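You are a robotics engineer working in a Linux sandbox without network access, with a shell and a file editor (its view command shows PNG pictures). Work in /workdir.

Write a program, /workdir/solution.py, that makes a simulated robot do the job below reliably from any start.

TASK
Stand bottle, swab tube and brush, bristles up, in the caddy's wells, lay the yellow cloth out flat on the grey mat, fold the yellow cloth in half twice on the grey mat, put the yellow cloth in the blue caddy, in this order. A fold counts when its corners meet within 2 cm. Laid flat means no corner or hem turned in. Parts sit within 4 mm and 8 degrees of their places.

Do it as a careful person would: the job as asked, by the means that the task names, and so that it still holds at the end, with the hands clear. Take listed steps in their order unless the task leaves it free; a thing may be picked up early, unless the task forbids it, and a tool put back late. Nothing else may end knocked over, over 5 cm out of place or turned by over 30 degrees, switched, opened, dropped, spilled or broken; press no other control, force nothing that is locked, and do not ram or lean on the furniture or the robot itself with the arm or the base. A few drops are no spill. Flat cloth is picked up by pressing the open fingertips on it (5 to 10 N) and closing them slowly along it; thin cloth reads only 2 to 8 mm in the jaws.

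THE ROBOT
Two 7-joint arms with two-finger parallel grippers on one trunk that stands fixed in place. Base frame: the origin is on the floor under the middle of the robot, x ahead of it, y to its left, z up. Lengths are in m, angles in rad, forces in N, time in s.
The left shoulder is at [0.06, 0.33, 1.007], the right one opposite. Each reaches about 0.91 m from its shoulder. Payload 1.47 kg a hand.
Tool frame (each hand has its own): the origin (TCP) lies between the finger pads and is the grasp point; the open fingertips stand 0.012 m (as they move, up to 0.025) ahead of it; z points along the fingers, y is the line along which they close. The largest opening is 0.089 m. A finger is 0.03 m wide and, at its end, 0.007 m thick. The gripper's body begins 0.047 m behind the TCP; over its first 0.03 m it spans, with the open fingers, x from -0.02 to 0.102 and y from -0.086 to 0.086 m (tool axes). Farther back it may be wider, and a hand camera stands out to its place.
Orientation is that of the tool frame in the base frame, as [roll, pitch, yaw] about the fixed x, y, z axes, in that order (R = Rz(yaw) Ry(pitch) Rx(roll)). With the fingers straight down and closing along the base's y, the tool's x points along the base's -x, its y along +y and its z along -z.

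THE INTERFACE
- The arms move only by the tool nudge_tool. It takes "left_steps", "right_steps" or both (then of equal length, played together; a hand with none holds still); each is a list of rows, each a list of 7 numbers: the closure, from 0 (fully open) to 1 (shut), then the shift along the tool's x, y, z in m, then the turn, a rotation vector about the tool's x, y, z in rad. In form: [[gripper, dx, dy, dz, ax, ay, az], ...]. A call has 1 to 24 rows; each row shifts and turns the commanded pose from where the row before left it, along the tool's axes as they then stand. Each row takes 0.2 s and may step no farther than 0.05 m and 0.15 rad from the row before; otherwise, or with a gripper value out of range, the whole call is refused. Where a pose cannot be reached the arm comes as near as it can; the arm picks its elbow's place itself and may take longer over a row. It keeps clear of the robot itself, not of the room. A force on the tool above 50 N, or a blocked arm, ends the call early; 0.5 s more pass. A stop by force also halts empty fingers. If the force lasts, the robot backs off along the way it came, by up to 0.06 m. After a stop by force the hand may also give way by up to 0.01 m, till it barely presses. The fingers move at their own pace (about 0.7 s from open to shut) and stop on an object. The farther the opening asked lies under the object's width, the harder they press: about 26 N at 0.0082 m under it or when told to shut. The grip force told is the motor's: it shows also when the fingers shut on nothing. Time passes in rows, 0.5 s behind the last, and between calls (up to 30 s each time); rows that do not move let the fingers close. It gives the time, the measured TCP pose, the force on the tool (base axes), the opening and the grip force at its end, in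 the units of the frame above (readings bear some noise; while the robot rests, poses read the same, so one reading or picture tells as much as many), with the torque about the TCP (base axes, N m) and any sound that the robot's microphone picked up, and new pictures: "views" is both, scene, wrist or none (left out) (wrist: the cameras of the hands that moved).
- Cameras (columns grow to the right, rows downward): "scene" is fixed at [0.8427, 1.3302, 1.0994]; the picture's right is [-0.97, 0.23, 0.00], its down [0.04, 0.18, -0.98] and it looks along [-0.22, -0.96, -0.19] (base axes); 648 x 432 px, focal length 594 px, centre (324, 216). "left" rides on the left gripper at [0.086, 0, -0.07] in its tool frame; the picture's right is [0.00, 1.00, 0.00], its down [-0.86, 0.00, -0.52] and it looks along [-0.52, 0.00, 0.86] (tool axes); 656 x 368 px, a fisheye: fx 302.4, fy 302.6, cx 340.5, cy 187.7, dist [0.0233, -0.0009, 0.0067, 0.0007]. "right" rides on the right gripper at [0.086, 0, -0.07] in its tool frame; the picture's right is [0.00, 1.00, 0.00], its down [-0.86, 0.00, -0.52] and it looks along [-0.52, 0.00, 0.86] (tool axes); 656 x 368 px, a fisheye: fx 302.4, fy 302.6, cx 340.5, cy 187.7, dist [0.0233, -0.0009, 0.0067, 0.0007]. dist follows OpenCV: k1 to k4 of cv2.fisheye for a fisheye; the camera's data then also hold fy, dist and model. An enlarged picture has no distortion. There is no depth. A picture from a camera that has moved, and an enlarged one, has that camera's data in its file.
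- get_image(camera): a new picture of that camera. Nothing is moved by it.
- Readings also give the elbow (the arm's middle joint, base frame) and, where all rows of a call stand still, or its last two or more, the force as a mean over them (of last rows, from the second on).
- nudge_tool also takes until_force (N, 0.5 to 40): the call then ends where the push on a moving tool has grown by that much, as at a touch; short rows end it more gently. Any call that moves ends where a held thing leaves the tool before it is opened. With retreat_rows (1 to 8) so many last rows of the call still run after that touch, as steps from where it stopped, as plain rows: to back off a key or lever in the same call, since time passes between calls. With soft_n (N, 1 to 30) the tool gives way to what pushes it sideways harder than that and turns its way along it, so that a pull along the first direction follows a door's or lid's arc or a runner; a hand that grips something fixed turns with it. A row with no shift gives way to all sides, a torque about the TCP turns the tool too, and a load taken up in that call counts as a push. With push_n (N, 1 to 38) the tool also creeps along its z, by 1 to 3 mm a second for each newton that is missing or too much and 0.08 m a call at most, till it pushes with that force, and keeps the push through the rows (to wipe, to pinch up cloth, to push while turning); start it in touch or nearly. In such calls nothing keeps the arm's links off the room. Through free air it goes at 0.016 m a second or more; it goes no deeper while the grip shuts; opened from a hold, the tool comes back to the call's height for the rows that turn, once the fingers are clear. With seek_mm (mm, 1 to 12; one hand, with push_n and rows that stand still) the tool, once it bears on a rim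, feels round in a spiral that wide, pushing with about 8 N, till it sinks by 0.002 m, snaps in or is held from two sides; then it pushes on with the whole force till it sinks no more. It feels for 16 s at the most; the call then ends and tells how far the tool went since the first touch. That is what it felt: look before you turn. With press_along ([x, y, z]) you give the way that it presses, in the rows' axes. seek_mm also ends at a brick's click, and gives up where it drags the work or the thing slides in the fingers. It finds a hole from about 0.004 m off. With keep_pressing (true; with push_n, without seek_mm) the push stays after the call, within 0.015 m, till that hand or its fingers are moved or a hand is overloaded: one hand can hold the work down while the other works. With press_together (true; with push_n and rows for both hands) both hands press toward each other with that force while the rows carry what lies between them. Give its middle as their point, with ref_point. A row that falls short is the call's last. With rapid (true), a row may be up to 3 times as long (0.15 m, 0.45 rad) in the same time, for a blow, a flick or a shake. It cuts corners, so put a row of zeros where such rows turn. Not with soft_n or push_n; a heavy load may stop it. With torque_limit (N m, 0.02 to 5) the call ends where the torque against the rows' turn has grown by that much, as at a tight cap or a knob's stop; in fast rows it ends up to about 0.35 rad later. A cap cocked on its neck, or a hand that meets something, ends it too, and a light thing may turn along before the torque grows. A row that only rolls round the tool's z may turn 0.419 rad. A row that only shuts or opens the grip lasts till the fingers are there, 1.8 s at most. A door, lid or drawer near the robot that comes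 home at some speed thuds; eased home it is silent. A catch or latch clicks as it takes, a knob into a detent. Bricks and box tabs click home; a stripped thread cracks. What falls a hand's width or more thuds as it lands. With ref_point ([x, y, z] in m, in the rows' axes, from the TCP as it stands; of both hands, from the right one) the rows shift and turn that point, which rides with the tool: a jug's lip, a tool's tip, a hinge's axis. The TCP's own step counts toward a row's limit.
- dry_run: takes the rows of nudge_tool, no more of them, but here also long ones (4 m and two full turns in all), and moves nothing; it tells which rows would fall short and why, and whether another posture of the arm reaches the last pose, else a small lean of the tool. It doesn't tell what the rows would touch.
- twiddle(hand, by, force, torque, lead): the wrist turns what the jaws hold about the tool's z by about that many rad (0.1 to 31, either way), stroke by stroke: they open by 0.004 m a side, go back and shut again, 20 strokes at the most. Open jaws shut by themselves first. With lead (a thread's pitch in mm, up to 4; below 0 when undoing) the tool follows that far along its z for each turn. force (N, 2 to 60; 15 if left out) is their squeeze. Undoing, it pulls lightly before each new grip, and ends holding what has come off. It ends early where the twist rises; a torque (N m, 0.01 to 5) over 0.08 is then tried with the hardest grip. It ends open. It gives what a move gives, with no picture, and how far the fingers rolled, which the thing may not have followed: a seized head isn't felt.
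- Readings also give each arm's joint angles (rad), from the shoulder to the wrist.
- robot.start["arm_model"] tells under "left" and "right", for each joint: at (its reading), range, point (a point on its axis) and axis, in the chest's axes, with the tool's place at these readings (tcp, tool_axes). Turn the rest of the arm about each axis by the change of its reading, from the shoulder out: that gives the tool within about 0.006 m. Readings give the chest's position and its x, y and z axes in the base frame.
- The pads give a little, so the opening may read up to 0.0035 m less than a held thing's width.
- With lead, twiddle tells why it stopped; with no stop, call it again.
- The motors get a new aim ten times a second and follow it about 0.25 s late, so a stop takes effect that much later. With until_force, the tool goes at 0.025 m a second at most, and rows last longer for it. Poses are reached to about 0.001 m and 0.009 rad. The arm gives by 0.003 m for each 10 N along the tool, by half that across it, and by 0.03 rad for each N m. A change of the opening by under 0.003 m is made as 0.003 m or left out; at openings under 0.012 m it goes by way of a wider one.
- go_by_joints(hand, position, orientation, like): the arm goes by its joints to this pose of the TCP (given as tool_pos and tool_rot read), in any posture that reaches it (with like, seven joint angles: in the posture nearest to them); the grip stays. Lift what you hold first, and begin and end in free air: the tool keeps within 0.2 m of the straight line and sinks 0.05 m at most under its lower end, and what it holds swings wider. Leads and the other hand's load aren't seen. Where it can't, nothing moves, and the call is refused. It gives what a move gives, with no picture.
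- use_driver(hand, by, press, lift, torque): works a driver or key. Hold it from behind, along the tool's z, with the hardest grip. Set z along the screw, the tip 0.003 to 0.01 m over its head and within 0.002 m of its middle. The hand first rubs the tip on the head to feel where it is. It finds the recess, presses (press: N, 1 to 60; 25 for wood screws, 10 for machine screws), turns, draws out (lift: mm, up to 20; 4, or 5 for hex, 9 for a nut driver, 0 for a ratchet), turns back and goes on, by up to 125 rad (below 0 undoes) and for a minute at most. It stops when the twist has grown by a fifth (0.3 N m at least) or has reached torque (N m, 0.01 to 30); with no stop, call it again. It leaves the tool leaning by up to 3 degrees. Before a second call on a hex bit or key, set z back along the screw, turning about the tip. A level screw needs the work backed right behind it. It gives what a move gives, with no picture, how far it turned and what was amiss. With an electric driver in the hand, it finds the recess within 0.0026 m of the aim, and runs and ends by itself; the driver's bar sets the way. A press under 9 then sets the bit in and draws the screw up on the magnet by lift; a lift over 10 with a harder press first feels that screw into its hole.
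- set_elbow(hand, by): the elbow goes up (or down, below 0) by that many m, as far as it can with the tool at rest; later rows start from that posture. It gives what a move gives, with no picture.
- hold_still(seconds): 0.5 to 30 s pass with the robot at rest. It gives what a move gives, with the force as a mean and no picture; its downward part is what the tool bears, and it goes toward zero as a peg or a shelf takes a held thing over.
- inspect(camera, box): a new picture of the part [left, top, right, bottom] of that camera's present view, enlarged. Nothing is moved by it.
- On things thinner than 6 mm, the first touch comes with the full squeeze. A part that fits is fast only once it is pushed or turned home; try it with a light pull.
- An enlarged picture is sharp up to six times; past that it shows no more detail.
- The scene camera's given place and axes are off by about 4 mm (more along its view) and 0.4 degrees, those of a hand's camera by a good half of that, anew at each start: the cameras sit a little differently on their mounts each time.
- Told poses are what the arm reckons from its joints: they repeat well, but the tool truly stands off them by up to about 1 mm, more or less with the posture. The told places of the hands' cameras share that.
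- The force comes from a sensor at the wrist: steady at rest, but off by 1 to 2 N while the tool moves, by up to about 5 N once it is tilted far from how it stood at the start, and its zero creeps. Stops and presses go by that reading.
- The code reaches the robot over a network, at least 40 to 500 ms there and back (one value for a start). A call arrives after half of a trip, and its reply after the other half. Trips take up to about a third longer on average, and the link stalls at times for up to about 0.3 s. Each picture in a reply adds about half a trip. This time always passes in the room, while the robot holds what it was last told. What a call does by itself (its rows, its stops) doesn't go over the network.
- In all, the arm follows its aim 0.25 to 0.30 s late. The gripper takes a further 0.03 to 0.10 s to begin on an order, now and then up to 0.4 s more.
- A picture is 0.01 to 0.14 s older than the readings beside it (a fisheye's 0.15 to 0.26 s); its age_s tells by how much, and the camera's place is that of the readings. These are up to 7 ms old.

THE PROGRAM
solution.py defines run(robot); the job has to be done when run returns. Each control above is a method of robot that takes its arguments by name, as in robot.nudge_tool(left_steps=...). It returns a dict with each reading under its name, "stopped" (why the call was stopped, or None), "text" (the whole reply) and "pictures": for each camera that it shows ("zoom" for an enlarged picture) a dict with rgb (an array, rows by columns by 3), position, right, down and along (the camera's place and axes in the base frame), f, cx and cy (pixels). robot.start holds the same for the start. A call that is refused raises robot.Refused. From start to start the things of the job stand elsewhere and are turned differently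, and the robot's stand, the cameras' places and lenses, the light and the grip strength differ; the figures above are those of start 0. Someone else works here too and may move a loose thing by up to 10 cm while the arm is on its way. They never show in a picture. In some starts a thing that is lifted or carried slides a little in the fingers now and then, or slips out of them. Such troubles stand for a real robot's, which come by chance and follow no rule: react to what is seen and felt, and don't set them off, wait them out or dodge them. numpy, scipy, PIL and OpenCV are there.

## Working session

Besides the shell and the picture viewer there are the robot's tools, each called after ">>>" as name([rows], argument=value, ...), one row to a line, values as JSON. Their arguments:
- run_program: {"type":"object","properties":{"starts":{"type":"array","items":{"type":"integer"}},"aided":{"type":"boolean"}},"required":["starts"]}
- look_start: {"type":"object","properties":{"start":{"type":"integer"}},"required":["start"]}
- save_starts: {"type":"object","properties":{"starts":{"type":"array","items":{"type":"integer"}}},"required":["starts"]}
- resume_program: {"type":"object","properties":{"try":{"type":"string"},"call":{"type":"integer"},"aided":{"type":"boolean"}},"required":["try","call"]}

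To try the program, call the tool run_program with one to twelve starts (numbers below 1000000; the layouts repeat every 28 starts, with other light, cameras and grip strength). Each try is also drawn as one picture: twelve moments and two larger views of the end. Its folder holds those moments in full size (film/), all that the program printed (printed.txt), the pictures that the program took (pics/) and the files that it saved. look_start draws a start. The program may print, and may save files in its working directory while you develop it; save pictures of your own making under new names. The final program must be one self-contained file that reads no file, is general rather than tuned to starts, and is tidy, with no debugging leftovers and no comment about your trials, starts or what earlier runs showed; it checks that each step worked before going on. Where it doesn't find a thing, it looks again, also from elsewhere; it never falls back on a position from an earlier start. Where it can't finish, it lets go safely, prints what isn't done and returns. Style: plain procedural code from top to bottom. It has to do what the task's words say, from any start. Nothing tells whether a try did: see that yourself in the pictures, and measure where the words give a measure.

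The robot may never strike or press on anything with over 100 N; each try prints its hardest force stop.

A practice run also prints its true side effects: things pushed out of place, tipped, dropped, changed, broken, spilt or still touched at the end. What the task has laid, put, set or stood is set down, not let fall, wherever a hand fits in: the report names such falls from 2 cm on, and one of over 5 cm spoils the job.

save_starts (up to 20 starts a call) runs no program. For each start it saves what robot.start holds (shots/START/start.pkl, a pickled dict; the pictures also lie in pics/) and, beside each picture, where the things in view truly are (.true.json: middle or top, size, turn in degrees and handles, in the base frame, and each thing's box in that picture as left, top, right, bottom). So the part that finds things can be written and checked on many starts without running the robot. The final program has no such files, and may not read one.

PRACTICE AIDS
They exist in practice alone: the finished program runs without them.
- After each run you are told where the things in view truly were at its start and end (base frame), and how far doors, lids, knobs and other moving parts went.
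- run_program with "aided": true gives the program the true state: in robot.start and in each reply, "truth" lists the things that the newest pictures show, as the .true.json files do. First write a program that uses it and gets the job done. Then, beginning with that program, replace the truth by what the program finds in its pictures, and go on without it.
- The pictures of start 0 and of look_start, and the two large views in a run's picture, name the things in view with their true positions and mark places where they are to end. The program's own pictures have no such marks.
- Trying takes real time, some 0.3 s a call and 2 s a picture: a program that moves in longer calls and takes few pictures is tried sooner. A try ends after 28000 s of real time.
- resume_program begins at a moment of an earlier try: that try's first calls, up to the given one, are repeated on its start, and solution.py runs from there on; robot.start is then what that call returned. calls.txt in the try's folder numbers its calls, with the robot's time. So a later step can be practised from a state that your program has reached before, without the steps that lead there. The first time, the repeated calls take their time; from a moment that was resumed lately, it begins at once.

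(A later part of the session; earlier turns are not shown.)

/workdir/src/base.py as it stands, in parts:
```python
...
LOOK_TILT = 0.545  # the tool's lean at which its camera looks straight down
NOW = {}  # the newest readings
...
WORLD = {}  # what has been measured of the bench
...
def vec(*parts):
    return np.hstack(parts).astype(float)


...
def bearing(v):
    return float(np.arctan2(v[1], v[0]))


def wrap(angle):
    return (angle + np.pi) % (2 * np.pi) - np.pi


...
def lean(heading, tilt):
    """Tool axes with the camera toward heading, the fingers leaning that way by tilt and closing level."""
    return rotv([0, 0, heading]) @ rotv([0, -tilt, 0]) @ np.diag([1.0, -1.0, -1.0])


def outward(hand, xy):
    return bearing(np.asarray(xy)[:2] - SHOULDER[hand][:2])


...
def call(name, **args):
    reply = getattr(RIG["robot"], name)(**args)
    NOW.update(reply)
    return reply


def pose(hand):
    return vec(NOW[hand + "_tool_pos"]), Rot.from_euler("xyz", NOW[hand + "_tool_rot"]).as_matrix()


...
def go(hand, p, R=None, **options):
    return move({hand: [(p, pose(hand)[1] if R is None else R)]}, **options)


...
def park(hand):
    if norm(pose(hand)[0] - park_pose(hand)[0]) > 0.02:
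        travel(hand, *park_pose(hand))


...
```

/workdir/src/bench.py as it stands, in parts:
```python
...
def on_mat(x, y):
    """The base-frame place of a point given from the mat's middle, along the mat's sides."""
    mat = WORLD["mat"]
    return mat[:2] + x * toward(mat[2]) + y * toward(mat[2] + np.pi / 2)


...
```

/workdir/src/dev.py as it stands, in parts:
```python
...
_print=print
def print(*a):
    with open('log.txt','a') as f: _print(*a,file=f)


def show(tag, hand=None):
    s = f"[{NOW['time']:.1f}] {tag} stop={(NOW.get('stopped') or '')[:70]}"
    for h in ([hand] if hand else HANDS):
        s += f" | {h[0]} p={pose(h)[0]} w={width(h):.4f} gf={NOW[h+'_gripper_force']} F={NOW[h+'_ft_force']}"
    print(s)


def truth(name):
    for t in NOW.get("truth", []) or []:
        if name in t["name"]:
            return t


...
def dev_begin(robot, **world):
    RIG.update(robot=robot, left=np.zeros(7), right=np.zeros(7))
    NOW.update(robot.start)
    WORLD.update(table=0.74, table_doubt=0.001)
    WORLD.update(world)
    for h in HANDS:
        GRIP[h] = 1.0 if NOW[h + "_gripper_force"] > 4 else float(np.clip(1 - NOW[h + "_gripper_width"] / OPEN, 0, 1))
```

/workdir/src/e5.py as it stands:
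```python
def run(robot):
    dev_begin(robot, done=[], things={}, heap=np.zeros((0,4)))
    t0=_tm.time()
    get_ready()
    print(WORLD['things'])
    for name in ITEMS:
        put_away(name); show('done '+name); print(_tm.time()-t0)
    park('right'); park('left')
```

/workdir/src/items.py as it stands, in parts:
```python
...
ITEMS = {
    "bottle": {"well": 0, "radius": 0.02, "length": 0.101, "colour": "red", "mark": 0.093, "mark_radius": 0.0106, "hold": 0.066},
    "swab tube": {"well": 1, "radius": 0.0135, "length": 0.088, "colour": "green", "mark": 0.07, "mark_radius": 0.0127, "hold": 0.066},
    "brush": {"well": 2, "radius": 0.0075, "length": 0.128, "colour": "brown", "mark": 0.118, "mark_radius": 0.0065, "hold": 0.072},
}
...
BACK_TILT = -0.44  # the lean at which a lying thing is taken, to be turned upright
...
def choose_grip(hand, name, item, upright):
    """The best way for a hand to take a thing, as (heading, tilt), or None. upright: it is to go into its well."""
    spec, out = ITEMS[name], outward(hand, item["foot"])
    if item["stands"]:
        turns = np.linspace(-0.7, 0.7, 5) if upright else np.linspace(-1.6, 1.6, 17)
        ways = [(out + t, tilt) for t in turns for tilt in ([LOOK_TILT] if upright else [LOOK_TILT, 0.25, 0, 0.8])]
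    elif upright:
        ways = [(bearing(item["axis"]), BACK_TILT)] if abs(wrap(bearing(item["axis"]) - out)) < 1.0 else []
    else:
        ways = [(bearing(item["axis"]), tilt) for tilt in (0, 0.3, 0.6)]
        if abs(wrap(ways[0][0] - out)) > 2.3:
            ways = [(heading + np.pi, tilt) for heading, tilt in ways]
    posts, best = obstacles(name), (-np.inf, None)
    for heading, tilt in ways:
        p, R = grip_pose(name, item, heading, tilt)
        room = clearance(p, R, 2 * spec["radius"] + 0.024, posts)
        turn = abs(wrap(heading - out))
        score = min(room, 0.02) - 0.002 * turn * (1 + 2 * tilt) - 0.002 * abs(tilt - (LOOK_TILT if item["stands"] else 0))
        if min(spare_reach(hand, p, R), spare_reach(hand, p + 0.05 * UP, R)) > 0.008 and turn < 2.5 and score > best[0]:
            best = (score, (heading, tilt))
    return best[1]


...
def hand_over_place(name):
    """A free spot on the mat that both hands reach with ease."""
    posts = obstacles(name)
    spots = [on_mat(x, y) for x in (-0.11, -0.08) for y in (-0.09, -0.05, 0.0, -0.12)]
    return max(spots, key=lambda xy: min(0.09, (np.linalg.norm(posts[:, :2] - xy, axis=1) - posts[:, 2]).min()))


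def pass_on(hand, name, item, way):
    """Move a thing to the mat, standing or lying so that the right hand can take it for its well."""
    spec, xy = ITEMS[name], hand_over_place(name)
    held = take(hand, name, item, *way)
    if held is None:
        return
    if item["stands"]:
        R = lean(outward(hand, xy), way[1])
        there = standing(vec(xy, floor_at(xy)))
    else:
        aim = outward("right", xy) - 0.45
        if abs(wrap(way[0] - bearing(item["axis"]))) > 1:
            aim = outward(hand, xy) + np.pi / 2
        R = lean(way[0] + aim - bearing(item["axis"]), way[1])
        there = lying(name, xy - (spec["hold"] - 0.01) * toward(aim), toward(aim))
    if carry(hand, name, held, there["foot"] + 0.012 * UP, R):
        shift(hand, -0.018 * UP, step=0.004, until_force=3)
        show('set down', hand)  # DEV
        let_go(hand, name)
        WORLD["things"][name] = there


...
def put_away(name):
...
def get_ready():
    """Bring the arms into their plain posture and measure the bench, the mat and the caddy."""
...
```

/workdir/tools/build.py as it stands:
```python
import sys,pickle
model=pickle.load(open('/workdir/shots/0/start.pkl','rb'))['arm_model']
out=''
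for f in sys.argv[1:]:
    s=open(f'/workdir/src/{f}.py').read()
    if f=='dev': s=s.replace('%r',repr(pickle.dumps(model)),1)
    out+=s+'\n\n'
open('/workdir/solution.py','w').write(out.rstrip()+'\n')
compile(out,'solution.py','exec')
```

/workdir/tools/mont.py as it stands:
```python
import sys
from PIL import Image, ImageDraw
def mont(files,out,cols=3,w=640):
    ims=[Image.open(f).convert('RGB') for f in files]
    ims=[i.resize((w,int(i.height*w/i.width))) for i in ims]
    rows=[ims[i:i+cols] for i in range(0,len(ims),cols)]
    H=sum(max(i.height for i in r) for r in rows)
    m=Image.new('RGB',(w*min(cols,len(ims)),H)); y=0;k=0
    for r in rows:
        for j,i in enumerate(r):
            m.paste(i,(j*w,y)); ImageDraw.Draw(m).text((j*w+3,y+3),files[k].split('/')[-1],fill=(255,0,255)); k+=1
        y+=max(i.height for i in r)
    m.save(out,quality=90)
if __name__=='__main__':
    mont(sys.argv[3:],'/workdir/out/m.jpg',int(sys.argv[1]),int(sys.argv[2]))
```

```bash
cd /workdir && cut -c1-220 runs/009_start8/log.txt | head -40; echo; cut -c1-220 runs/009_start25/log.txt | head -50; cat runs/009_start25/printed.txt | tail -5; cat tools/kin.py
```

```text
table 0.7406072727272727 [0.7113 0.1293 0.0008] 0.4993000000000003
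calib [ 0.0008 -0.0015 -0.0036 -0.0034  0.0018 -0.0007 -0.0038] [[ 0.7821 -0.1276  0.7806]
 [ 0.782  -0.198   0.7806]
 [ 0.7826 -0.2588  0.7806]] 0.9990804290189033 11
{'bottle': {'foot': array([0.6782, 0.5804, 0.7406]), 'axis': array([0., 0., 1.]), 'stands': True}, 'swab tube': {'foot': array([0.5611, 0.3263, 0.7406]), 'axis': array([0., 0., 1.]), 'stands': True}, 'brush': {'foot': ar
bottle [0.6797 0.5835] True [0.679, 0.583, 0.79]
[50.7] gripped stop= | l p=[0.6771 0.5826 0.8114] w=0.0389 gf=27.9 F=[-0.2, -0.2, 0.1]
[56.9] carried stop=stopped in row 23 (left hand): the held thing left the tool; the comma | l p=[0.5995 0.04   0.8248] w=0.0000 gf=23.0 F=[-0.2, -0.3, 0.1]
bottle [0.532  0.0498] False [0.534, 0.051, 0.761]
[78.3] gripped stop= | r p=[0.5163 0.0494 0.7727] w=0.0389 gf=27.2 F=[-0.7, -0.9, 3.0]
[82.8] carried stop= | r p=[0.5966 0.0476 0.7847] w=0.0383 gf=27.4 F=[0.0, 0.1, -0.5]
[84.4] set down stop=stopped in row 4 (right hand): the force on the tool changed by as muc | r p=[0.5966 0.0483 0.7774] w=0.0383 gf=27.1 F=[-0.6, 0.1, 0.7]
bottle [0.6052 0.0348] False [0.606, 0.033, 0.761]
[104.0] gripped stop= | r p=[0.5967 0.0474 0.7753] w=0.0389 gf=27.6 F=[-0.2, 0.1, 0.5]
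[111.8] carried stop= | r p=[0.6109 0.041  0.7878] w=0.0389 gf=27.5 F=[-0.4, 0.5, -0.7]
[113.6] set down stop=stopped in row 5 (right hand): the force on the tool changed by as muc | r p=[0.6111 0.0417 0.7756] w=0.0389 gf=28.3 F=[-0.1, 0.0, 0.4]
bottle [0.5956 0.039 ] False [0.593, 0.039, 0.761]
[130.9] gripped stop= | r p=[0.6113 0.0411 0.7745] w=0.0389 gf=28.3 F=[-0.2, 0.2, 0.4]
[133.7] carried stop= | r p=[0.6123 0.0409 0.7868] w=0.0383 gf=27.8 F=[0.0, 0.1, -0.4]
[135.2] set down stop=stopped in row 4 (right hand): the force on the tool changed by as muc | r p=[0.6123 0.0408 0.7801] w=0.0383 gf=27.8 F=[-0.4, 0.0, 0.2]
bottle [0.5978 0.0399] False [0.596, 0.039, 0.761]
[152.3] gripped stop= | r p=[0.6129 0.0414 0.7745] w=0.0389 gf=27.9 F=[0.0, 0.1, 0.5]
[155.1] carried stop= | r p=[0.6114 0.0409 0.7869] w=0.0389 gf=27.7 F=[0.1, -0.2, -0.5]
[157.0] set down stop=stopped in row 5 (right hand): the force on the tool changed by as muc | r p=[0.6122 0.0413 0.7743] w=0.0389 gf=27.8 F=[0.5, 0.3, 0.3]
bottle [0.597  0.0383] False [0.595, 0.039, 0.761]
[174.2] gripped stop= | r p=[0.6119 0.0415 0.7743] w=0.0389 gf=27.3 F=[0.2, 0.1, 0.5]
[177.2] carried stop= | r p=[0.6114 0.0408 0.7877] w=0.0389 gf=27.7 F=[0.1, 0.1, -0.5]
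[179.2] set down stop=stopped in row 5 (right hand): the force on the tool changed by as muc | r p=[0.6114 0.0409 0.7746] w=0.0389 gf=27.9 F=[-0.1, 0.0, 0.8]
bottle [0.5965 0.039 ] False [0.595, 0.038, 0.761]
[196.3] gripped stop= | r p=[0.6119 0.0416 0.7739] w=0.0383 gf=27.9 F=[0.2, 0.1, 0.6]
[199.2] carried stop= | r p=[0.6116 0.0408 0.7863] w=0.0383 gf=27.3 F=[0.0, 0.2, -0.5]
[200.9] set down stop=stopped in row 5 (right hand): the force on the tool changed by as muc | r p=[0.6117 0.0408 0.7742] w=0.0383 gf=27.6 F=[0.3, -0.2, 0.9]
bottle [0.5964 0.0392] False [0.595, 0.038, 0.761]
[218.6] gripped stop= | r p=[0.6113 0.0413 0.7755] w=0.0389 gf=27.6 F=[0.2, -0.1, 0.7]
[221.2] carried stop= | r p=[0.6124 0.0412 0.7885] w=0.0389 gf=28.1 F=[0.0, 0.0, -0.5]
[223.2] set down stop=stopped in row 5 (right hand): the force on the tool changed by as muc | r p=[0.6119 0.0412 0.7753] w=0.0389 gf=27.4 F=[0.4, 0.1, 0.5]
bottle [0.5971 0.0388] False [0.595, 0.039, 0.761]
[240.3] gripped stop= | r p=[0.6134 0.0412 0.7743] w=0.0383 gf=27.8 F=[0.0, 0.1, 0.6]
[243.0] carried stop= | r p=[0.6123 0.0418 0.7863] w=0.0383 gf=27.8 F=[0.1, -0.1, -0.3]
[244.8] set down stop=stopped in row 5 (right hand): the force on the tool changed by as muc | r p=[0.6122 0.0418 0.7743] w=0.0383 gf=27.8 F=[0.1, 0.0, 0.7]

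table 0.7402036363636364 [ 0.7108  0.0829 -0.007 ] 0.49575000000000025
calib [ 0.0022  0.0016 -0.0028 -0.0016 -0.0004 -0.0012  0.0023] [[ 0.7831 -0.1782  0.7802]
 [ 0.7831 -0.2479  0.7802]
 [ 0.7832 -0.3075  0.7802]] 0.6077606193685483 11
{'swab tube': {'foot': array([0.5778, 0.3402, 0.7402]), 'axis': array([0., 0., 1.]), 'stands': True}, 'brush': {'foot': array([0.5733, 0.5315, 0.7477]), 'axis': array([-0.1213, -0.9926,  0.    ]), 'stands': False}}
bottle [0.5308 0.2833] True [0.532, 0.28, 0.791]
[56.3] gripped stop= | l p=[0.5306 0.2834 0.8118] w=0.0384 gf=27.8 F=[-0.1, -0.1, 0.3]
[63.3] carried stop= | l p=[ 0.6015 -0.0059  0.8255] w=0.0384 gf=28.1 F=[-0.4, 0.1, -1.1]
[64.9] set down stop=stopped in row 4 (left hand): the force on the tool changed by as much | l p=[ 0.6012 -0.0059  0.8168] w=0.0384 gf=28.3 F=[-0.1, -0.2, 0.3]
bottle [ 0.6025 -0.0053] True [0.602, -0.006, 0.792]
[85.1] gripped stop= | r p=[ 0.6    -0.007   0.8134] w=0.0388 gf=27.7 F=[0.0, 0.3, -0.3]
[89.4] carried stop= | r p=[ 0.7375 -0.1864  0.8729] w=0.0388 gf=27.8 F=[0.6, 0.2, -1.7]
well 0 [ 0.7831 -0.1782  0.7802] [ 0.7831 -0.1774  0.7802]
[96.2] in depth 0.0359 stop=stopped in row 14 (right hand): the force on the tool changed by as mu | r p=[ 0.7807 -0.1795  0.8155] w=0.0388 gf=28.0 F=[0.5, 0.5, -0.4]
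in well? bottle [ 0.7833 -0.1787] 0.988517984412436 [ 0.7831 -0.1782  0.7432]
[100.6] done bottle stop= | l p=[0.5012 0.4997 1.0005] w=0.0581 gf=0.0 F=[0.2, 0.2, -0.1] | r p=[ 0.7469 -0.1863  0.9266] w=0.0887 gf=0.0 F=[0.8, 0.6, -0.7]
117.14087724685669
swab tube [0.5794 0.3441] True [0.58, 0.344, 0.784]
[115.4] gripped stop= | l p=[0.5768 0.3442 0.8112] w=0.0258 gf=28.2 F=[-0.1, -0.3, -0.2]
[123.0] carried stop= | l p=[ 0.5993 -0.0048  0.8243] w=0.0255 gf=27.4 F=[-0.3, -0.4, 0.0]
[124.8] set down stop=stopped in row 5 (left hand): the force on the tool changed by as much | l p=[ 0.5995 -0.005   0.8128] w=0.0255 gf=27.4 F=[0.1, -0.1, 0.0]
swab tube [ 0.6031 -0.0053] True [0.603, -0.006, 0.786]
[144.6] gripped stop= | r p=[ 0.601  -0.0064  0.8133] w=0.0258 gf=27.8 F=[0.4, 0.4, -0.7]
[148.8] carried stop=stopped in row 14 (right hand): the held thing left the tool; the comm | r p=[ 0.7345 -0.2538  0.8721] w=0.0000 gf=16.0 F=[0.3, 0.7, -0.7]
swab tube [ 0.7211 -0.1976] False [0.721, -0.199, 0.757]
[161.0] bumped stop=stopped in row 5 (right hand): the force on the tool changed by as muc | r p=[ 0.7198 -0.1875  0.7945] w=0.0507 gf=0.1 F=[0.0, 0.2, -0.5]
swab tube [ 0.7217 -0.1975] False [0.722, -0.199, 0.757]
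[173.2] bumped stop=stopped in row 5 (right hand): the force on the tool changed by as muc | r p=[ 0.7215 -0.1863  0.795 ] w=0.0507 gf=0.0 F=[-0.5, 0.5, -0.5]
swab tube [ 0.7221 -0.1975] False [0.722, -0.199, 0.757]
[185.5] bumped stop=stopped in row 5 (right hand): the force on the tool changed by as muc | r p=[ 0.722  -0.1867  0.7942] w=0.0503 gf=0.0 F=[-1.6, 0.2, 0.5]
swab tube [ 0.722  -0.1972] False [0.722, -0.199, 0.757]
[197.8] bumped stop=stopped in row 5 (right hand): the force on the tool changed by as muc | r p=[ 0.7205 -0.1871  0.7944] w=0.0507 gf=0.0 F=[0.6, 0.5, 0.3]
swab tube [ 0.7221 -0.1973] False [0.722, -0.199, 0.757]
[209.9] bumped stop=stopped in row 5 (right hand): the force on the tool changed by as muc | r p=[ 0.7223 -0.1865  0.7942] w=0.0507 gf=0.2 F=[0.1, 0.6, 0.2]
swab tube [ 0.7232 -0.1969] False [0.723, -0.199, 0.757]
[221.8] bumped stop=stopped in row 3 (right hand): the force on the tool changed by as muc | r p=[ 0.7201 -0.1746  0.808 ] w=0.0507 gf=0.1 F=[-0.1, 0.2, -0.9]
swab tube [ 0.7246 -0.1963] False [0.725, -0.198, 0.757]
[233.7] bumped stop=stopped in row 3 (right hand): the force on the tool changed by as muc | r p=[ 0.7232 -0.1741  0.8084] w=0.0507 gf=0.0 F=[-0.1, 0.5, 0.0]
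    put_away(name); show('done '+name); print(_tm.time()-t0)
    ~~~~~~~~^^^^^^
  File "solution.py", line 904, in put_away
    raise Trouble(f"the {name} did not go into its well")
<run_path>.Trouble: the swab tube did not go into its well
import numpy as np, pickle
from scipy.spatial.transform import Rotation as Rot
from scipy.optimize import least_squares
MODEL=pickle.load(open('/workdir/shots/0/start.pkl','rb'))['arm_model']
CH=np.array([0,0,1.007])
def rv(v): return Rot.from_rotvec(v).as_matrix()
def fk(hand,q,full=False):
    m=MODEL[hand]; R=np.eye(3); t=np.zeros(3); pts=[]; axs=[]
    for i in range(7):
        a=np.array(m['axis'][i]); a=a/np.linalg.norm(a); p=np.array(m['point'][i])
        pts.append(R@p+t+CH); axs.append(R@a)
        Ri=rv(a*(q[i]-m['at'][i])); t=R@(p-Ri@p)+t; R=R@Ri
    P=R@np.array(m['tcp'])+t+CH; T=R@np.array(m['tool_axes']).T
    return (P,T,np.array(pts),np.array(axs)) if full else (P,T)
def ik(hand,p,R,q0,it=80):
    q=np.array(q0,float); rng=np.array(MODEL[hand]['range'])
    for _ in range(it):
        P,T,pts,axs=fk(hand,q,True)
        e=np.r_[p-P,0.3*Rot.from_matrix(R@T.T).as_rotvec()]
        if np.linalg.norm(e)<1e-4: break
        J=np.vstack([np.cross(axs,P-pts).T,0.3*axs.T])
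        dq=J.T@np.linalg.solve(J@J.T+1e-4*np.eye(6),e)
        q=np.clip(q+dq*min(1,0.3/np.abs(dq).max()),rng[:,0]+.03,rng[:,1]-.03)
    return q,np.linalg.norm(e)
def lean(az,tilt,roll=0):
    # az: direction the fingers lean to; roll 0: camera on the outer/upper side
    return rv([0,0,az])@rv([0,-tilt,0])@np.diag([1.,-1,-1])@rv([0,0,roll])
```

```bash
cd /workdir && python3 - <<'E'
import re
s=open('src/items.py').read()
s=s.replace('''ways = [(bearing(item["axis"]), BACK_TILT)] if abs(wrap(bearing(item["axis"]) - out)) < 1.0 else []''','''ways = [(bearing(item["axis"]), BACK_TILT)] if abs(wrap(bearing(item["axis"]) - out)) < 1.6 else []''')
s=s.replace('''aim = outward("right", xy) - 0.45''','''aim = outward("right", xy) - 1.3''')
s=s.replace('''spots = [on_mat(x, y) for x in (-0.11, -0.08) for y in (-0.09, -0.05, 0.0, -0.12)]''','''spots = [on_mat(x, y) for x in (-0.09, -0.11) for y in (-0.09, -0.05, 0.0, -0.12)]''')
open('src/items.py','w').write(s)
open('src/e5.py','w').write('''def run(robot):
    dev_begin(robot, done=[], things={}, heap=np.zeros((0,4)))
    t0=_tm.time()
    try:
        get_ready()
        print(WORLD['things'])
        for name in ITEMS:
            put_away(name); show('done '+name); print(_tm.time()-t0)
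    except Trouble as e:
        _print('TROUBLE',e)
    park('right'); park('left')
''')
E
python3 tools/build.py base bench items dev e5
```

```text
(no output)
```

>>> run_program(starts=[1,2,8,18], aided=true)

```text
start 1: the program ran to its end; ended at 134 s after 89 calls; force stops 0; side effects: kit swabs on the floor; picture: runs/010_start1/film.png
truly, at the start (base frame, m): flux cleaner bottle middle [0.534, 0.335, 0.79], turned 116.0 degrees; swab tube middle [0.517, 0.615, 0.784], turned 92.0 degrees; flux brush middle [0.568, 0.497, 0.747], turned 179.0 degrees; yellow cloth middle [0.766, 0.458, 0.759], its own corners [[0.808, 0.498, 0.741], [0.788, 0.351, 0.741], [0.794, 0.365, 0.743], [0.644, 0.544, 0.741]], 33% lying open; grey mat top [0.71, 0.13, 0.742], turned -90.0 degrees; blue caddy top [0.647, -0.19, 0.744], turned -90.0 degrees; blue caddy middle [0.675, -0.19, 0.76], turned -90.0 degrees
truly, at the end (base frame, m): flux cleaner bottle middle [0.782, -0.127, 0.794], turned 71.0 degrees; flux brush middle [0.568, 0.497, 0.747], turned 179.0 degrees; yellow cloth middle [0.766, 0.458, 0.759], its own corners [[0.808, 0.498, 0.741], [0.788, 0.351, 0.741], [0.794, 0.365, 0.743], [0.644, 0.544, 0.741]], 33% lying open; grey mat top [0.71, 0.13, 0.742], turned -90.0 degrees; blue caddy top [0.647, -0.19, 0.744], turned -90.0 degrees; blue caddy middle [0.675, -0.19, 0.76], turned -90.0 degrees
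TROUBLE the swab tube was not found

start 2: the program ran to its end; ended at 279 s after 157 calls; force stops 0; side effects: none; picture: runs/010_start2/film.png
truly, at the start (base frame, m): flux cleaner bottle middle [0.576, 0.331, 0.79], turned -107.0 degrees; swab tube middle [0.517, 0.233, 0.784], turned -88.0 degrees; flux brush middle [0.563, 0.466, 0.747], turned 175.0 degrees; yellow cloth middle [0.773, 0.434, 0.76], its own corners [[0.787, 0.468, 0.741], [0.857, 0.396, 0.769], [0.834, 0.377, 0.784], [0.643, 0.454, 0.741]], 28% lying open; grey mat top [0.71, 0.08, 0.742], turned -90.0 degrees; blue caddy top [0.647, -0.24, 0.744], turned -90.0 degrees; blue caddy middle [0.675, -0.24, 0.76], turned -90.0 degrees
truly, at the end (base frame, m): flux cleaner bottle middle [0.783, -0.178, 0.794], turned -157.0 degrees; swab tube middle [0.784, -0.247, 0.788], turned -129.0 degrees; flux brush middle [0.686, -0.026, 0.75], turned -116.0 degrees; yellow cloth middle [0.773, 0.434, 0.76], its own corners [[0.787, 0.468, 0.741], [0.857, 0.396, 0.769], [0.834, 0.377, 0.784], [0.643, 0.454, 0.741]], 28% lying open; grey mat top [0.71, 0.08, 0.742], turned -90.0 degrees; blue caddy top [0.647, -0.24, 0.744], turned -90.0 degrees; blue caddy middle [0.675, -0.24, 0.76], turned -90.0 degrees
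TROUBLE the caddy was not found

start 8: the program ran to its end; ended at 362 s after 204 calls; force stops 0; side effects: none; picture: runs/010_start8/film.png
truly, at the start (base frame, m): flux cleaner bottle middle [0.679, 0.583, 0.79], turned -114.0 degrees; swab tube middle [0.56, 0.33, 0.784], turned -42.0 degrees; flux brush middle [0.547, 0.489, 0.747], turned -162.0 degrees; yellow cloth middle [0.743, 0.467, 0.757], its own corners [[0.761, 0.498, 0.741], [0.82, 0.436, 0.741], [0.807, 0.422, 0.772], [0.604, 0.513, 0.741]], 30% lying open; grey mat top [0.71, 0.13, 0.742], turned -90.0 degrees; blue caddy top [0.647, -0.19, 0.744], turned -90.0 degrees; blue caddy middle [0.675, -0.19, 0.76], turned -90.0 degrees
truly, at the end (base frame, m): flux cleaner bottle middle [0.784, -0.127, 0.794], turned 179.0 degrees; swab tube middle [0.784, -0.198, 0.788], turned -95.0 degrees; flux brush middle [0.622, 0.04, 0.749], turned -131.0 degrees; yellow cloth middle [0.743, 0.467, 0.757], its own corners [[0.761, 0.498, 0.741], [0.82, 0.436, 0.741], [0.807, 0.422, 0.772], [0.604, 0.513, 0.741]], 30% lying open; grey mat top [0.71, 0.13, 0.742], turned -90.0 degrees; blue caddy top [0.647, -0.189, 0.744], turned -90.0 degrees; blue caddy middle [0.675, -0.189, 0.76], turned -90.0 degrees
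TROUBLE the brush did not go into its well

start 18: the program ran to its end; ended at 358 s after 184 calls; force stops 0; side effects: none; picture: runs/010_start18/film.png
truly, at the start (base frame, m): flux cleaner bottle middle [0.556, 0.297, 0.79], turned -89.0 degrees; swab tube middle [0.547, 0.369, 0.784], turned -97.0 degrees; flux brush middle [0.661, 0.536, 0.747], turned 154.0 degrees; yellow cloth middle [0.791, 0.41, 0.757], its own corners [[0.809, 0.454, 0.741], [0.878, 0.397, 0.741], [0.861, 0.352, 0.76], [0.651, 0.439, 0.741]], 30% lying open; grey mat top [0.71, 0.08, 0.742], turned -90.0 degrees; blue caddy top [0.647, -0.24, 0.744], turned -90.0 degrees; blue caddy middle [0.675, -0.24, 0.76], turned -90.0 degrees
truly, at the end (base frame, m): flux cleaner bottle middle [0.784, -0.179, 0.794], turned -100.0 degrees; swab tube middle [0.783, -0.249, 0.788], turned -157.0 degrees; flux brush middle [0.716, -0.328, 0.808], turned -43.0 degrees; yellow cloth middle [0.791, 0.41, 0.757], its own corners [[0.809, 0.454, 0.741], [0.878, 0.397, 0.741], [0.861, 0.352, 0.76], [0.651, 0.439, 0.741]], 30% lying open; grey mat top [0.71, 0.08, 0.742], turned -90.0 degrees; blue caddy top [0.647, -0.24, 0.744], turned -90.0 degrees; blue caddy middle [0.675, -0.24, 0.76], turned -90.0 degrees
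TROUBLE the brush was not found
```

```bash
cd /workdir && for s in 1 2 8 18; do echo == $s; grep -n -A40 -E "^(brush|swab tube) " runs/010_start$s/log.txt | cut -c1-200 | (if [ $s = 1 ]; then head -12; else grep -A22 -m1 brush; fi); done
```

```text
== 1
18:swab tube [0.5182 0.6144] True [0.517, 0.615, 0.784]
19-[94.0] gripped stop= | l p=[0.5155 0.6129 0.8113] w=0.0259 gf=27.7 F=[-0.1, -0.1, 0.4]
20-[100.6] carried stop=stopped in row 15 (left hand): the held thing left the tool; the comma | l p=[0.5824 0.245  0.8257] w=0.0000 gf=22.9 F=[-0.3, -0.2, 0.4]
== 2
30:brush [0.561  0.4648] False [0.563, 0.466, 0.747]
31-[170.8] gripped stop= | l p=[0.5603 0.4566 0.767 ] w=0.0147 gf=26.6 F=[0.1, -0.1, 1.1]
32-[178.9] carried stop= | l p=[ 0.6269 -0.0116  0.7824] w=0.0147 gf=27.2 F=[-0.1, 0.0, -0.5]
33-[180.7] set down stop=stopped in row 5 (left hand): the force on the tool changed by as much | l p=[ 0.6276 -0.0118  0.7696] w=0.0147 gf=27.6 F=[-0.1, -0.1, 0.3]
34:brush [ 0.6204 -0.0062] False [0.62, -0.005, 0.749]
35-[200.9] gripped stop= | r p=[ 0.6315 -0.0173  0.773 ] w=0.0147 gf=25.7 F=[-0.3, 0.1, 0.3]
36-[204.4] carried stop=stopped in row 10 (right hand): the held thing left the tool; the comm | r p=[ 0.6575 -0.164   0.8701] w=0.0000 gf=22.2 F=[-0.2, 0.0, -0.1]
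37:brush [ 0.7196 -0.0415] False [0.719, -0.041, 0.75]
38-[220.1] gripped stop= | r p=[ 0.7219 -0.0423  0.7722] w=0.0150 gf=26.5 F=[-0.3, 0.0, 0.2]
39-[223.5] carried stop= | r p=[ 0.6213 -0.0086  0.7849] w=0.0150 gf=25.4 F=[-0.2, -0.1, 0.0]
40-[225.3] set down stop=stopped in row 5 (right hand): the force on the tool changed by as muc | r p=[ 0.6213 -0.008   0.772 ] w=0.0150 gf=26.2 F=[-0.2, 0.1, 0.3]
41:brush [ 0.6187 -0.0066] False [0.618, -0.006, 0.75]
42-[243.1] gripped stop= | r p=[ 0.6308 -0.0178  0.7722] w=0.0150 gf=26.2 F=[-0.4, 0.0, 0.2]
43-[249.3] carried stop= | r p=[ 0.6936 -0.3349  0.8811] w=0.0150 gf=25.6 F=[-0.4, 0.0, -0.1]
44-well 2 [ 0.7828 -0.308   0.7804] None
45-[253.8] carried stop=stopped in row 17 (right hand): the held thing left the tool; the comm | r p=[ 0.6394 -0.0613  0.8077] w=0.0000 gf=22.7 F=[-0.4, -0.1, 0.0]
== 8
30:brush [0.548  0.4887] False [0.547, 0.489, 0.747]
31-[166.0] gripped stop= | l p=[0.5511 0.4807 0.7678] w=0.0149 gf=26.5 F=[-0.1, -0.2, 0.0]
32-[173.9] carried stop= | l p=[0.6289 0.0324 0.7842] w=0.0149 gf=26.0 F=[0.0, -0.1, -0.3]
33-[175.8] set down stop=stopped in row 5 (left hand): the force on the tool changed by as much | l p=[0.6286 0.0329 0.7701] w=0.0149 gf=26.4 F=[0.1, -0.3, 0.9]
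34:brush [0.623 0.037] False [0.622, 0.038, 0.749]
35-[196.6] gripped stop= | r p=[0.6287 0.0322 0.7689] w=0.0149 gf=26.4 F=[0.1, 0.0, 0.5]
36-[199.3] carried stop= | r p=[0.6279 0.0335 0.7812] w=0.0149 gf=26.9 F=[0.0, 0.1, 0.2]
37-[201.1] set down stop=stopped in row 5 (right hand): the force on the tool changed by as muc | r p=[0.6284 0.0336 0.7689] w=0.0149 gf=27.4 F=[0.2, 0.0, 0.8]
38:brush [0.6223 0.038 ] False [0.622, 0.039, 0.749]
39-[218.4] gripped stop= | r p=[0.628  0.0325 0.7689] w=0.0149 gf=27.2 F=[0.1, 0.1, 0.7]
40-[221.2] carried stop= | r p=[0.6294 0.0338 0.7812] w=0.0149 gf=27.4 F=[0.0, 0.0, 0.5]
41-[222.9] set down stop=stopped in row 5 (right hand): the force on the tool changed by as muc | r p=[0.6293 0.0336 0.7691] w=0.0149 gf=27.8 F=[0.0, -0.2, 0.8]
42:brush [0.623  0.0388] False [0.622, 0.04, 0.749]
43-[240.6] gripped stop= | r p=[0.6285 0.0337 0.7689] w=0.0149 gf=27.0 F=[0.3, 0.1, 0.7]
44-[243.5] carried stop= | r p=[0.628  0.0328 0.7819] w=0.0149 gf=27.0 F=[0.1, 0.0, 0.4]
45-[245.3] set down stop=stopped in row 5 (right hand): the force on the tool changed by as muc | r p=[0.6279 0.0328 0.7693] w=0.0149 gf=26.6 F=[0.0, -0.1, 1.0]
46:brush [0.622  0.0379] False [0.621, 0.039, 0.749]
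47-[262.7] gripped stop= | r p=[0.6282 0.033  0.7686] w=0.0149 gf=27.2 F=[0.0, 0.1, 0.6]
48-[265.4] carried stop= | r p=[0.6289 0.0338 0.7814] w=0.0149 gf=27.6 F=[0.1, 0.3, 0.5]
49-[267.3] set down stop=stopped in row 5 (right hand): the force on the tool changed by as muc | r p=[0.6288 0.0335 0.7685] w=0.0149 gf=27.3 F=[0.3, 0.5, 1.1]
50:brush [0.623  0.0382] False [0.622, 0.04, 0.749]
51-[284.5] gripped stop= | r p=[0.6294 0.0338 0.7689] w=0.0149 gf=26.8 F=[0.2, 0.2, 0.7]
52-[287.2] carried stop= | r p=[0.6276 0.0339 0.7811] w=0.0143 gf=26.0 F=[0.2, 0.2, 0.5]
== 18
30:brush [0.6624 0.5345] False [0.661, 0.536, 0.747]
31-[193.3] gripped stop= | l p=[0.6583 0.5275 0.7661] w=0.0148 gf=26.9 F=[-0.1, 0.1, 0.3]
32-[204.3] carried stop= | l p=[0.6295 0.1293 0.7793] w=0.0144 gf=27.0 F=[-0.2, 0.0, -0.3]
33:brush [0.6224 0.1309] False [0.621, 0.128, 0.749]
34-[228.0] gripped stop= | l p=[0.6297 0.133  0.7686] w=0.0148 gf=26.8 F=[-0.2, 0.3, 0.2]
35-[233.1] carried stop= | l p=[ 0.6245 -0.0171  0.781 ] w=0.0144 gf=26.8 F=[-0.1, 0.2, 0.0]
36-[235.2] set down stop=stopped in row 5 (left hand): the force on the tool changed by as much | l p=[ 0.6243 -0.017   0.7685] w=0.0144 gf=27.2 F=[0.1, 0.3, 0.9]
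37:brush [ 0.6183 -0.0112] False [0.618, -0.01, 0.749]
38-[258.8] gripped stop= | r p=[ 0.6301 -0.023   0.7724] w=0.0148 gf=26.2 F=[0.1, 0.0, 0.2]
39-[262.4] carried stop=stopped in row 7 (right hand): the held thing left the tool; the comma | r p=[ 0.6477 -0.1108  0.8436] w=0.0000 gf=22.4 F=[0.3, -0.3, -0.3]
40:brush [ 0.6474 -0.0717] False [0.647, -0.071, 0.75]
41-[281.8] gripped stop= | r p=[ 0.66   -0.0828  0.7727] w=0.0148 gf=26.2 F=[0.5, 0.1, 0.5]
42-[288.3] carried stop=stopped in row 23 (right hand): the held thing left the tool; the comm | r p=[ 0.6903 -0.3361  0.8808] w=0.0000 gf=21.3 F=[0.0, -2.3, -1.4]
```

View /workdir/runs/010_start18/film.png

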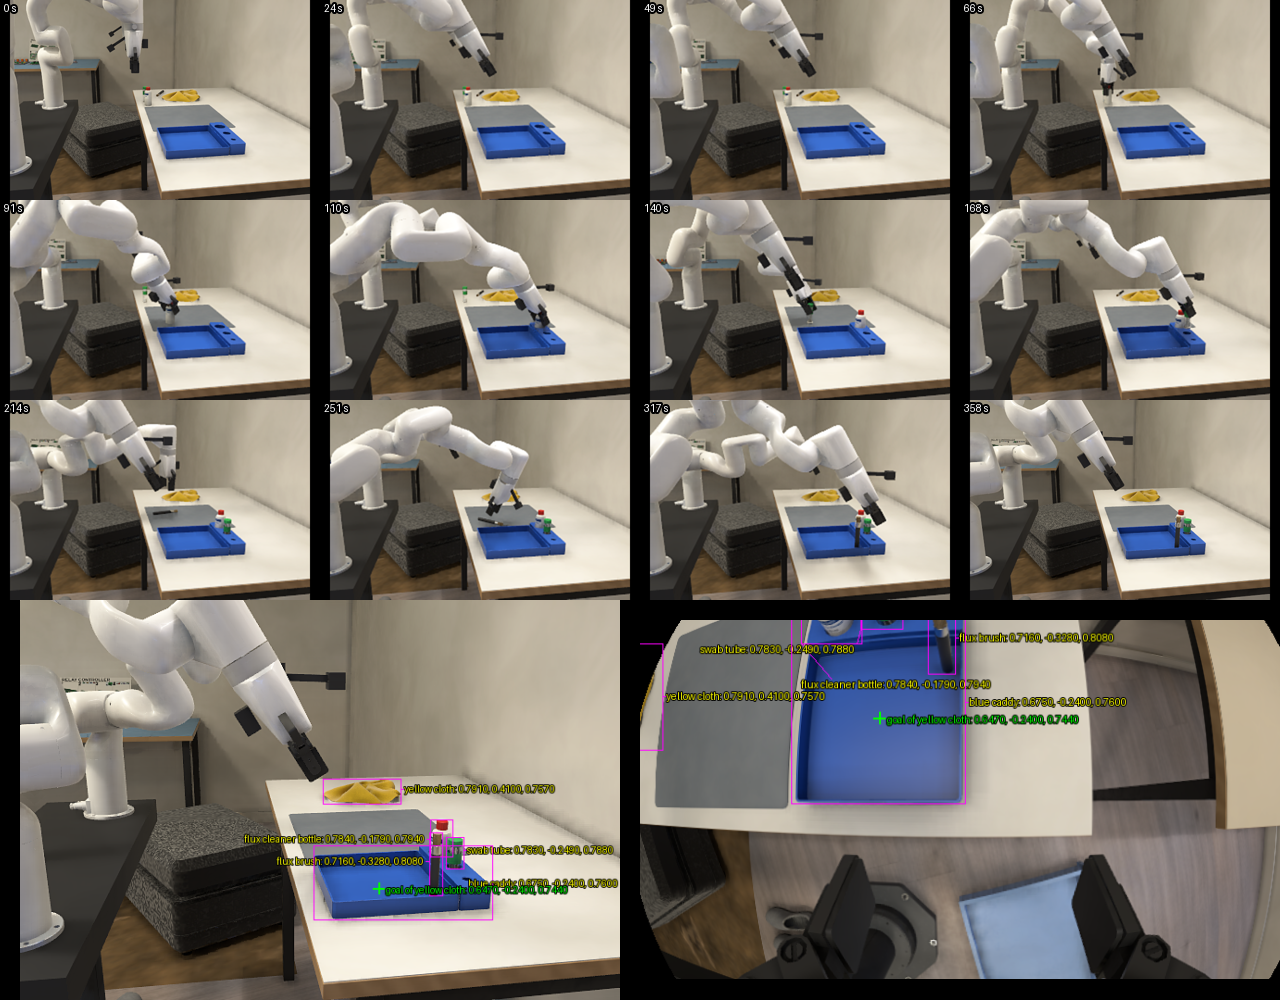

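```bash
cd /workdir && grep -n -E "get_image" runs/010_start2/calls.txt | tail -22; ls runs/010_start2/pics | tail -24; sed -n '128,140p' runs/010_start2/calls.txt | cut -c1-250
```

```text
59:59 101.0 s get_image
61:61 102.8 s get_image
74:74 128.9 s get_image
76:76 130.7 s get_image
83:83 143.1 s get_image
90:90 154.4 s get_image
92:92 157.7 s get_image
94:94 159.7 s get_image
96:96 164.6 s get_image
109:109 190.6 s get_image
111:111 194.8 s get_image
120:120 208.2 s get_image
122:122 210.5 s get_image
124:124 213.8 s get_image
135:135 232.4 s get_image
137:137 236.7 s get_image
144:144 249.5 s get_image
148:148 258.1 s get_image
150:150 262.1 s get_image
152:152 266.8 s get_image
154:154 271.5 s get_image
156:156 276.2 s get_image
137_right.json
137_right.png
147_right.json
147_right.png
149_right.json
149_right.png
151_right.json
151_right.png
164_right.json
164_right.png
166_right.json
166_right.png
174_right.json
174_right.png
179_right.json
179_right.png
181_right.json
181_right.png
183_right.json
183_right.png
186_right.json
186_right.png
188_right.json
188_right.png
128 220.1 s nudge_tool
129 221.2 s nudge_tool
130 223.5 s nudge_tool
131 225.3 s nudge_tool
132 227.1 s nudge_tool
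133 228.6 s nudge_tool
134 232.3 s nudge_tool
135 232.4 s get_image
136 236.5 s nudge_tool
137 236.7 s get_image
138 239.1 s nudge_tool
139 240.0 s nudge_tool
140 241.7 s nudge_tool
```

```bash
cd /workdir && python3 tools/mont.py 2 656 runs/010_start2/pics/164_right.png runs/010_start2/pics/166_right.png runs/010_start2/pics/174_right.png runs/010_start2/pics/179_right.png; ls runs/010_start1/film; 
```

```text
00_0s.png
01_14s.png
02_27s.png
03_38s.png
04_50s.png
05_65s.png
06_73s.png
07_85s.png
08_97s.png
09_109s.png
10_126s.png
11_134s.png
```

View /workdir/out/m.jpg

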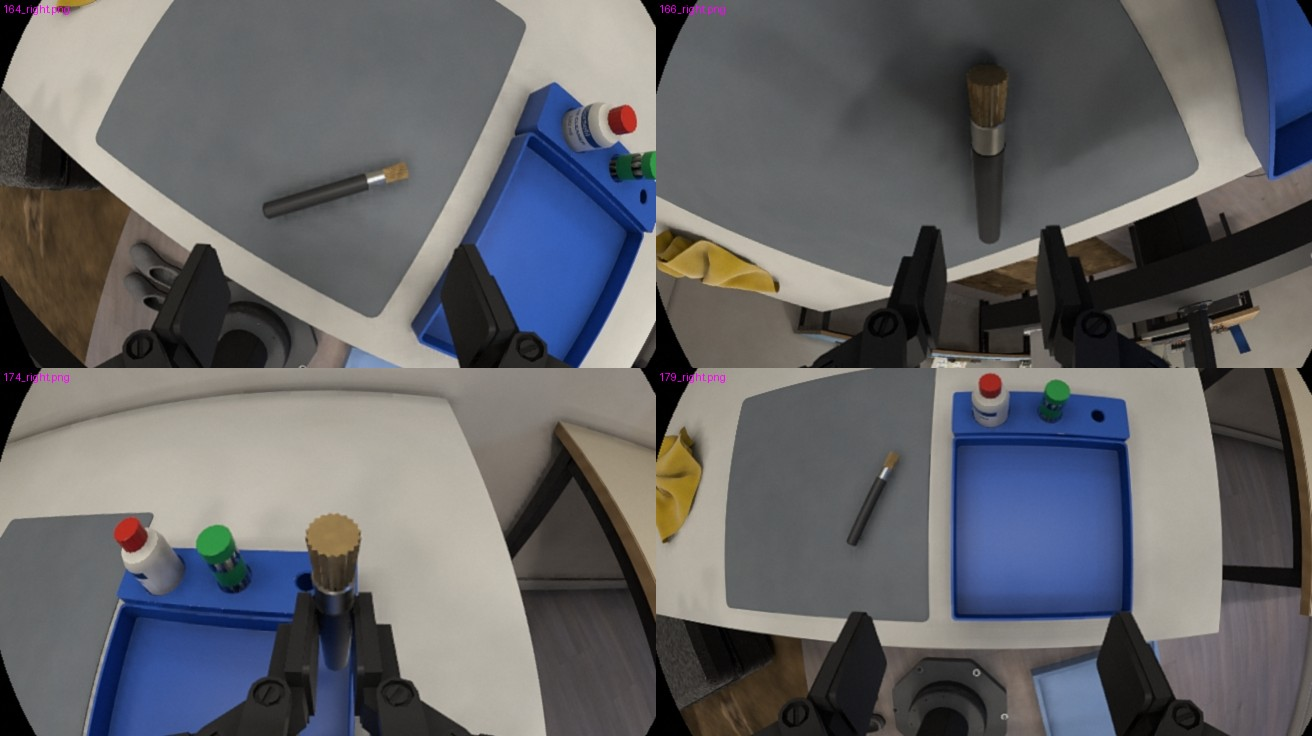

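```bash
cd /workdir && sed -n '58,76p' runs/010_start1/calls.txt | cut -c1-200; ls runs/010_start1/pics/*.png | tail -14; python3 tools/mont.py 3 440 runs/010_start1/film/08_97s.png runs/010_start1/film/09_109s.png $(ls runs/010_start1/pics/*.png | tail -12 | head -4)
```

```text
58 92.3 s nudge_tool
59 94.0 s nudge_tool
60 94.8 s nudge_tool
61 97.0 s nudge_tool
62 100.6 s nudge_tool
63 101.6 s nudge_tool
64 103.0 s nudge_tool
65 103.0 s get_image
66 105.1 s nudge_tool
67 105.1 s get_image
68 107.3 s nudge_tool
69 107.3 s get_image
70 109.3 s nudge_tool
71 109.4 s get_image
72 111.2 s nudge_tool
73 113.0 s nudge_tool
74 113.0 s get_image
75 115.0 s nudge_tool
76 115.1 s get_image
runs/010_start1/pics/063_right.png
runs/010_start1/pics/066_left.png
runs/010_start1/pics/068_left.png
runs/010_start1/pics/081_left.png
runs/010_start1/pics/083_left.png
runs/010_start1/pics/085_right.png
runs/010_start1/pics/088_left.png
runs/010_start1/pics/091_right.png
runs/010_start1/pics/093_left.png
runs/010_start1/pics/096_right.png
runs/010_start1/pics/098_left.png
runs/010_start1/pics/102_right.png
runs/010_start1/pics/104_left.png
runs/010_start1/pics/106_right.png
```

View /workdir/out/m.jpg

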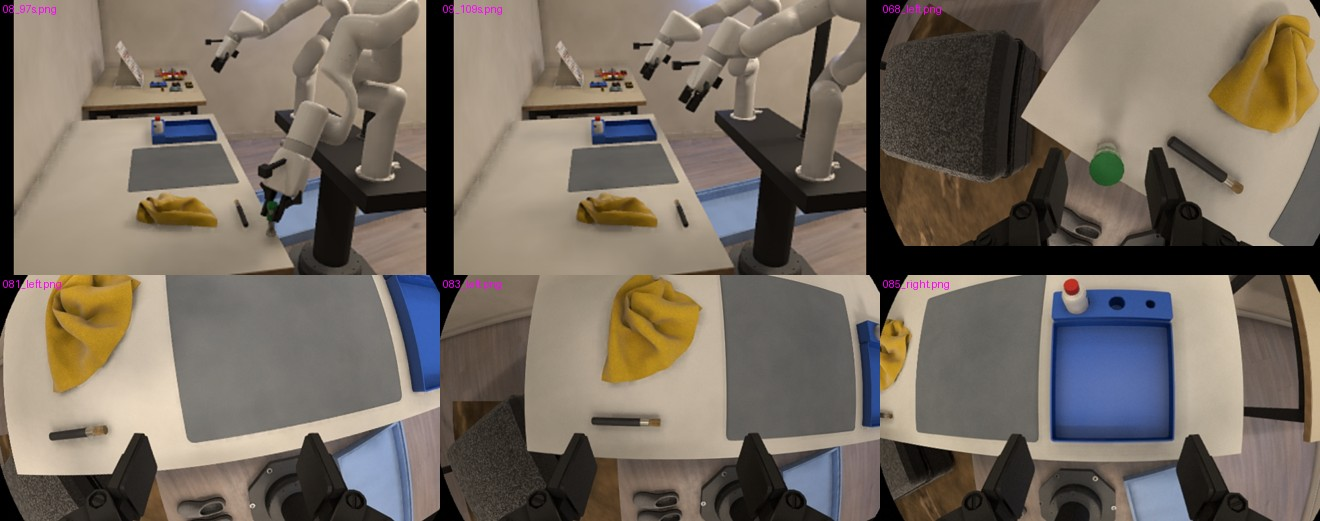

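```bash
cd /workdir && cat > src/e6.py <<'E'
def run(robot):
    dev_begin(robot, done=[], things={}, heap=np.zeros((0,4)))
    show('start','left')
    p,R=pose('left')
    go('left',vec(0.6,0.045,p[2]),lean(outward('left',vec(0.6,0.045)),LOOK_TILT),step=0.012,views='both')
    show('end','left'); print(NOW['text']); print(truth('tube'))
    for k in range(4):
        r=call('get_image',camera='left'); print(truth('tube'))
        call('hold_still',seconds=0.5)
E
python3 tools/build.py base bench items dev e6
```

```text
(no output)
```

>>> resume_program(try="runs/010_start1", call=61, aided=true)

```text
start 1: the program ran to its end; ended at 110 s after 10 calls; force stops 0; side effects: none; picture: runs/011_start1/film.png
truly, at the start (base frame, m): flux cleaner bottle middle [0.534, 0.335, 0.79], turned 116.0 degrees; swab tube middle [0.517, 0.615, 0.784], turned 92.0 degrees; flux brush middle [0.568, 0.497, 0.747], turned 179.0 degrees; yellow cloth middle [0.766, 0.458, 0.759], its own corners [[0.808, 0.498, 0.741], [0.788, 0.351, 0.741], [0.794, 0.365, 0.743], [0.644, 0.544, 0.741]], 33% lying open; grey mat top [0.71, 0.13, 0.742], turned -90.0 degrees; blue caddy top [0.647, -0.19, 0.744], turned -90.0 degrees; blue caddy middle [0.675, -0.19, 0.76], turned -90.0 degrees
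truly, at the end (base frame, m): flux cleaner bottle middle [0.782, -0.127, 0.794], turned 71.0 degrees; swab tube middle [0.611, 0.278, 0.755], turned -163.0 degrees; flux brush middle [0.568, 0.497, 0.747], turned 179.0 degrees; yellow cloth middle [0.766, 0.458, 0.759], its own corners [[0.808, 0.498, 0.741], [0.788, 0.351, 0.741], [0.794, 0.365, 0.743], [0.644, 0.544, 0.741]], 33% lying open; grey mat top [0.71, 0.13, 0.742], turned -90.0 degrees; blue caddy top [0.647, -0.19, 0.744], turned -90.0 degrees; blue caddy middle [0.675, -0.19, 0.76], turned -90.0 degrees
```

```bash
cd /workdir && cut -c1-420 runs/011_start1/log.txt | head -40; ls runs/011_start1/pics; python3 tools/mont.py 3 440 $(ls runs/011_start1/pics/*.png | tail -6)
```

```text
[97.0] start stop= | l p=[0.5155 0.6124 0.8233] w=0.0259 gf=27.5 F=[-0.3, 0.2, 0.4]
[105.4] end stop=stopped in row 9 (left hand): the held thing left the tool; the comman | l p=[0.5732 0.2264 0.8231] w=0.0000 gf=20.6 F=[-0.4, 0.0, 0.2]
time: 105.4
left_tool_pos: [0.5732, 0.2264, 0.8231]
left_tool_rot: [-3.14, -0.543, -0.155]
left_ft_force: [-0.4, 0.0, 0.2]
left_moment: [0.0, -0.04, 0.0]
left_gripper_width: 0.0
left_gripper_force: 20.6
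left_joint angles: [0.377, 0.257, -0.086, 2.461, 0.442, -0.126, -0.309]
left_elbow: [0.1778, 0.2879, 1.2772]
right_tool_pos: [0.4993, -0.3592, 0.9997]
right_tool_rot: [3.142, -0.548, -0.002]
right_ft_force: [-0.1, 0.2, 0.9]
right_moment: [-0.03, 0.09, 0.0]
right_gripper_width: 0.089
right_gripper_force: 0.1
right_joint angles: [-0.623, -0.522, 0.539, 2.574, 0.604, 0.538, -0.517]
right_elbow: [-0.0109, -0.246, 1.283]
left joints allow a turn about the tool's z of: [4.189, -4.189]
chest position: [0.0, 0.0001, 1.007]
chest axes: [[1.0, 0.0, 0.0], [0.0, 1.0, 0.0], [0.0, 0.0, 1.0]]
stopped in row 9 (left hand): the held thing left the tool; the commanded pose is now the measured one
{'name': 'swab tube', 'centre': [0.611, 0.278, 0.755], 'size': [0.027, 0.027, 0.088], 'yaw': -163.0, 'tilt': 89, 'foot_top_z': [0.738, 0.772]}
{'name': 'swab tube', 'centre': [0.612, 0.279, 0.755], 'size': [0.027, 0.027, 0.088], 'yaw': -163.0, 'tilt': 89, 'foot_top_z': [0.738, 0.772]}
{'name': 'swab tube', 'centre': [0.611, 0.278, 0.755], 'size': [0.027, 0.027, 0.088], 'yaw': -163.0, 'tilt': 89, 'foot_top_z': [0.738, 0.772]}
{'name': 'swab tube', 'centre': [0.611, 0.278, 0.755], 'size': [0.027, 0.027, 0.088], 'yaw': -163.0, 'tilt': 89, 'foot_top_z': [0.738, 0.772]}
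{'name': 'swab tube', 'centre': [0.611, 0.278, 0.755], 'size': [0.027, 0.027, 0.088], 'yaw': -163.0, 'tilt': 89, 'foot_top_z': [0.738, 0.772]}
078_left.json
078_left.png
078_scene.json
078_scene.png
079_left.json
079_left.png
079_scene.json
079_scene.png
080_left.json
080_left.png
082_left.json
082_left.png
084_left.json
084_left.png
086_left.json
086_left.png
```

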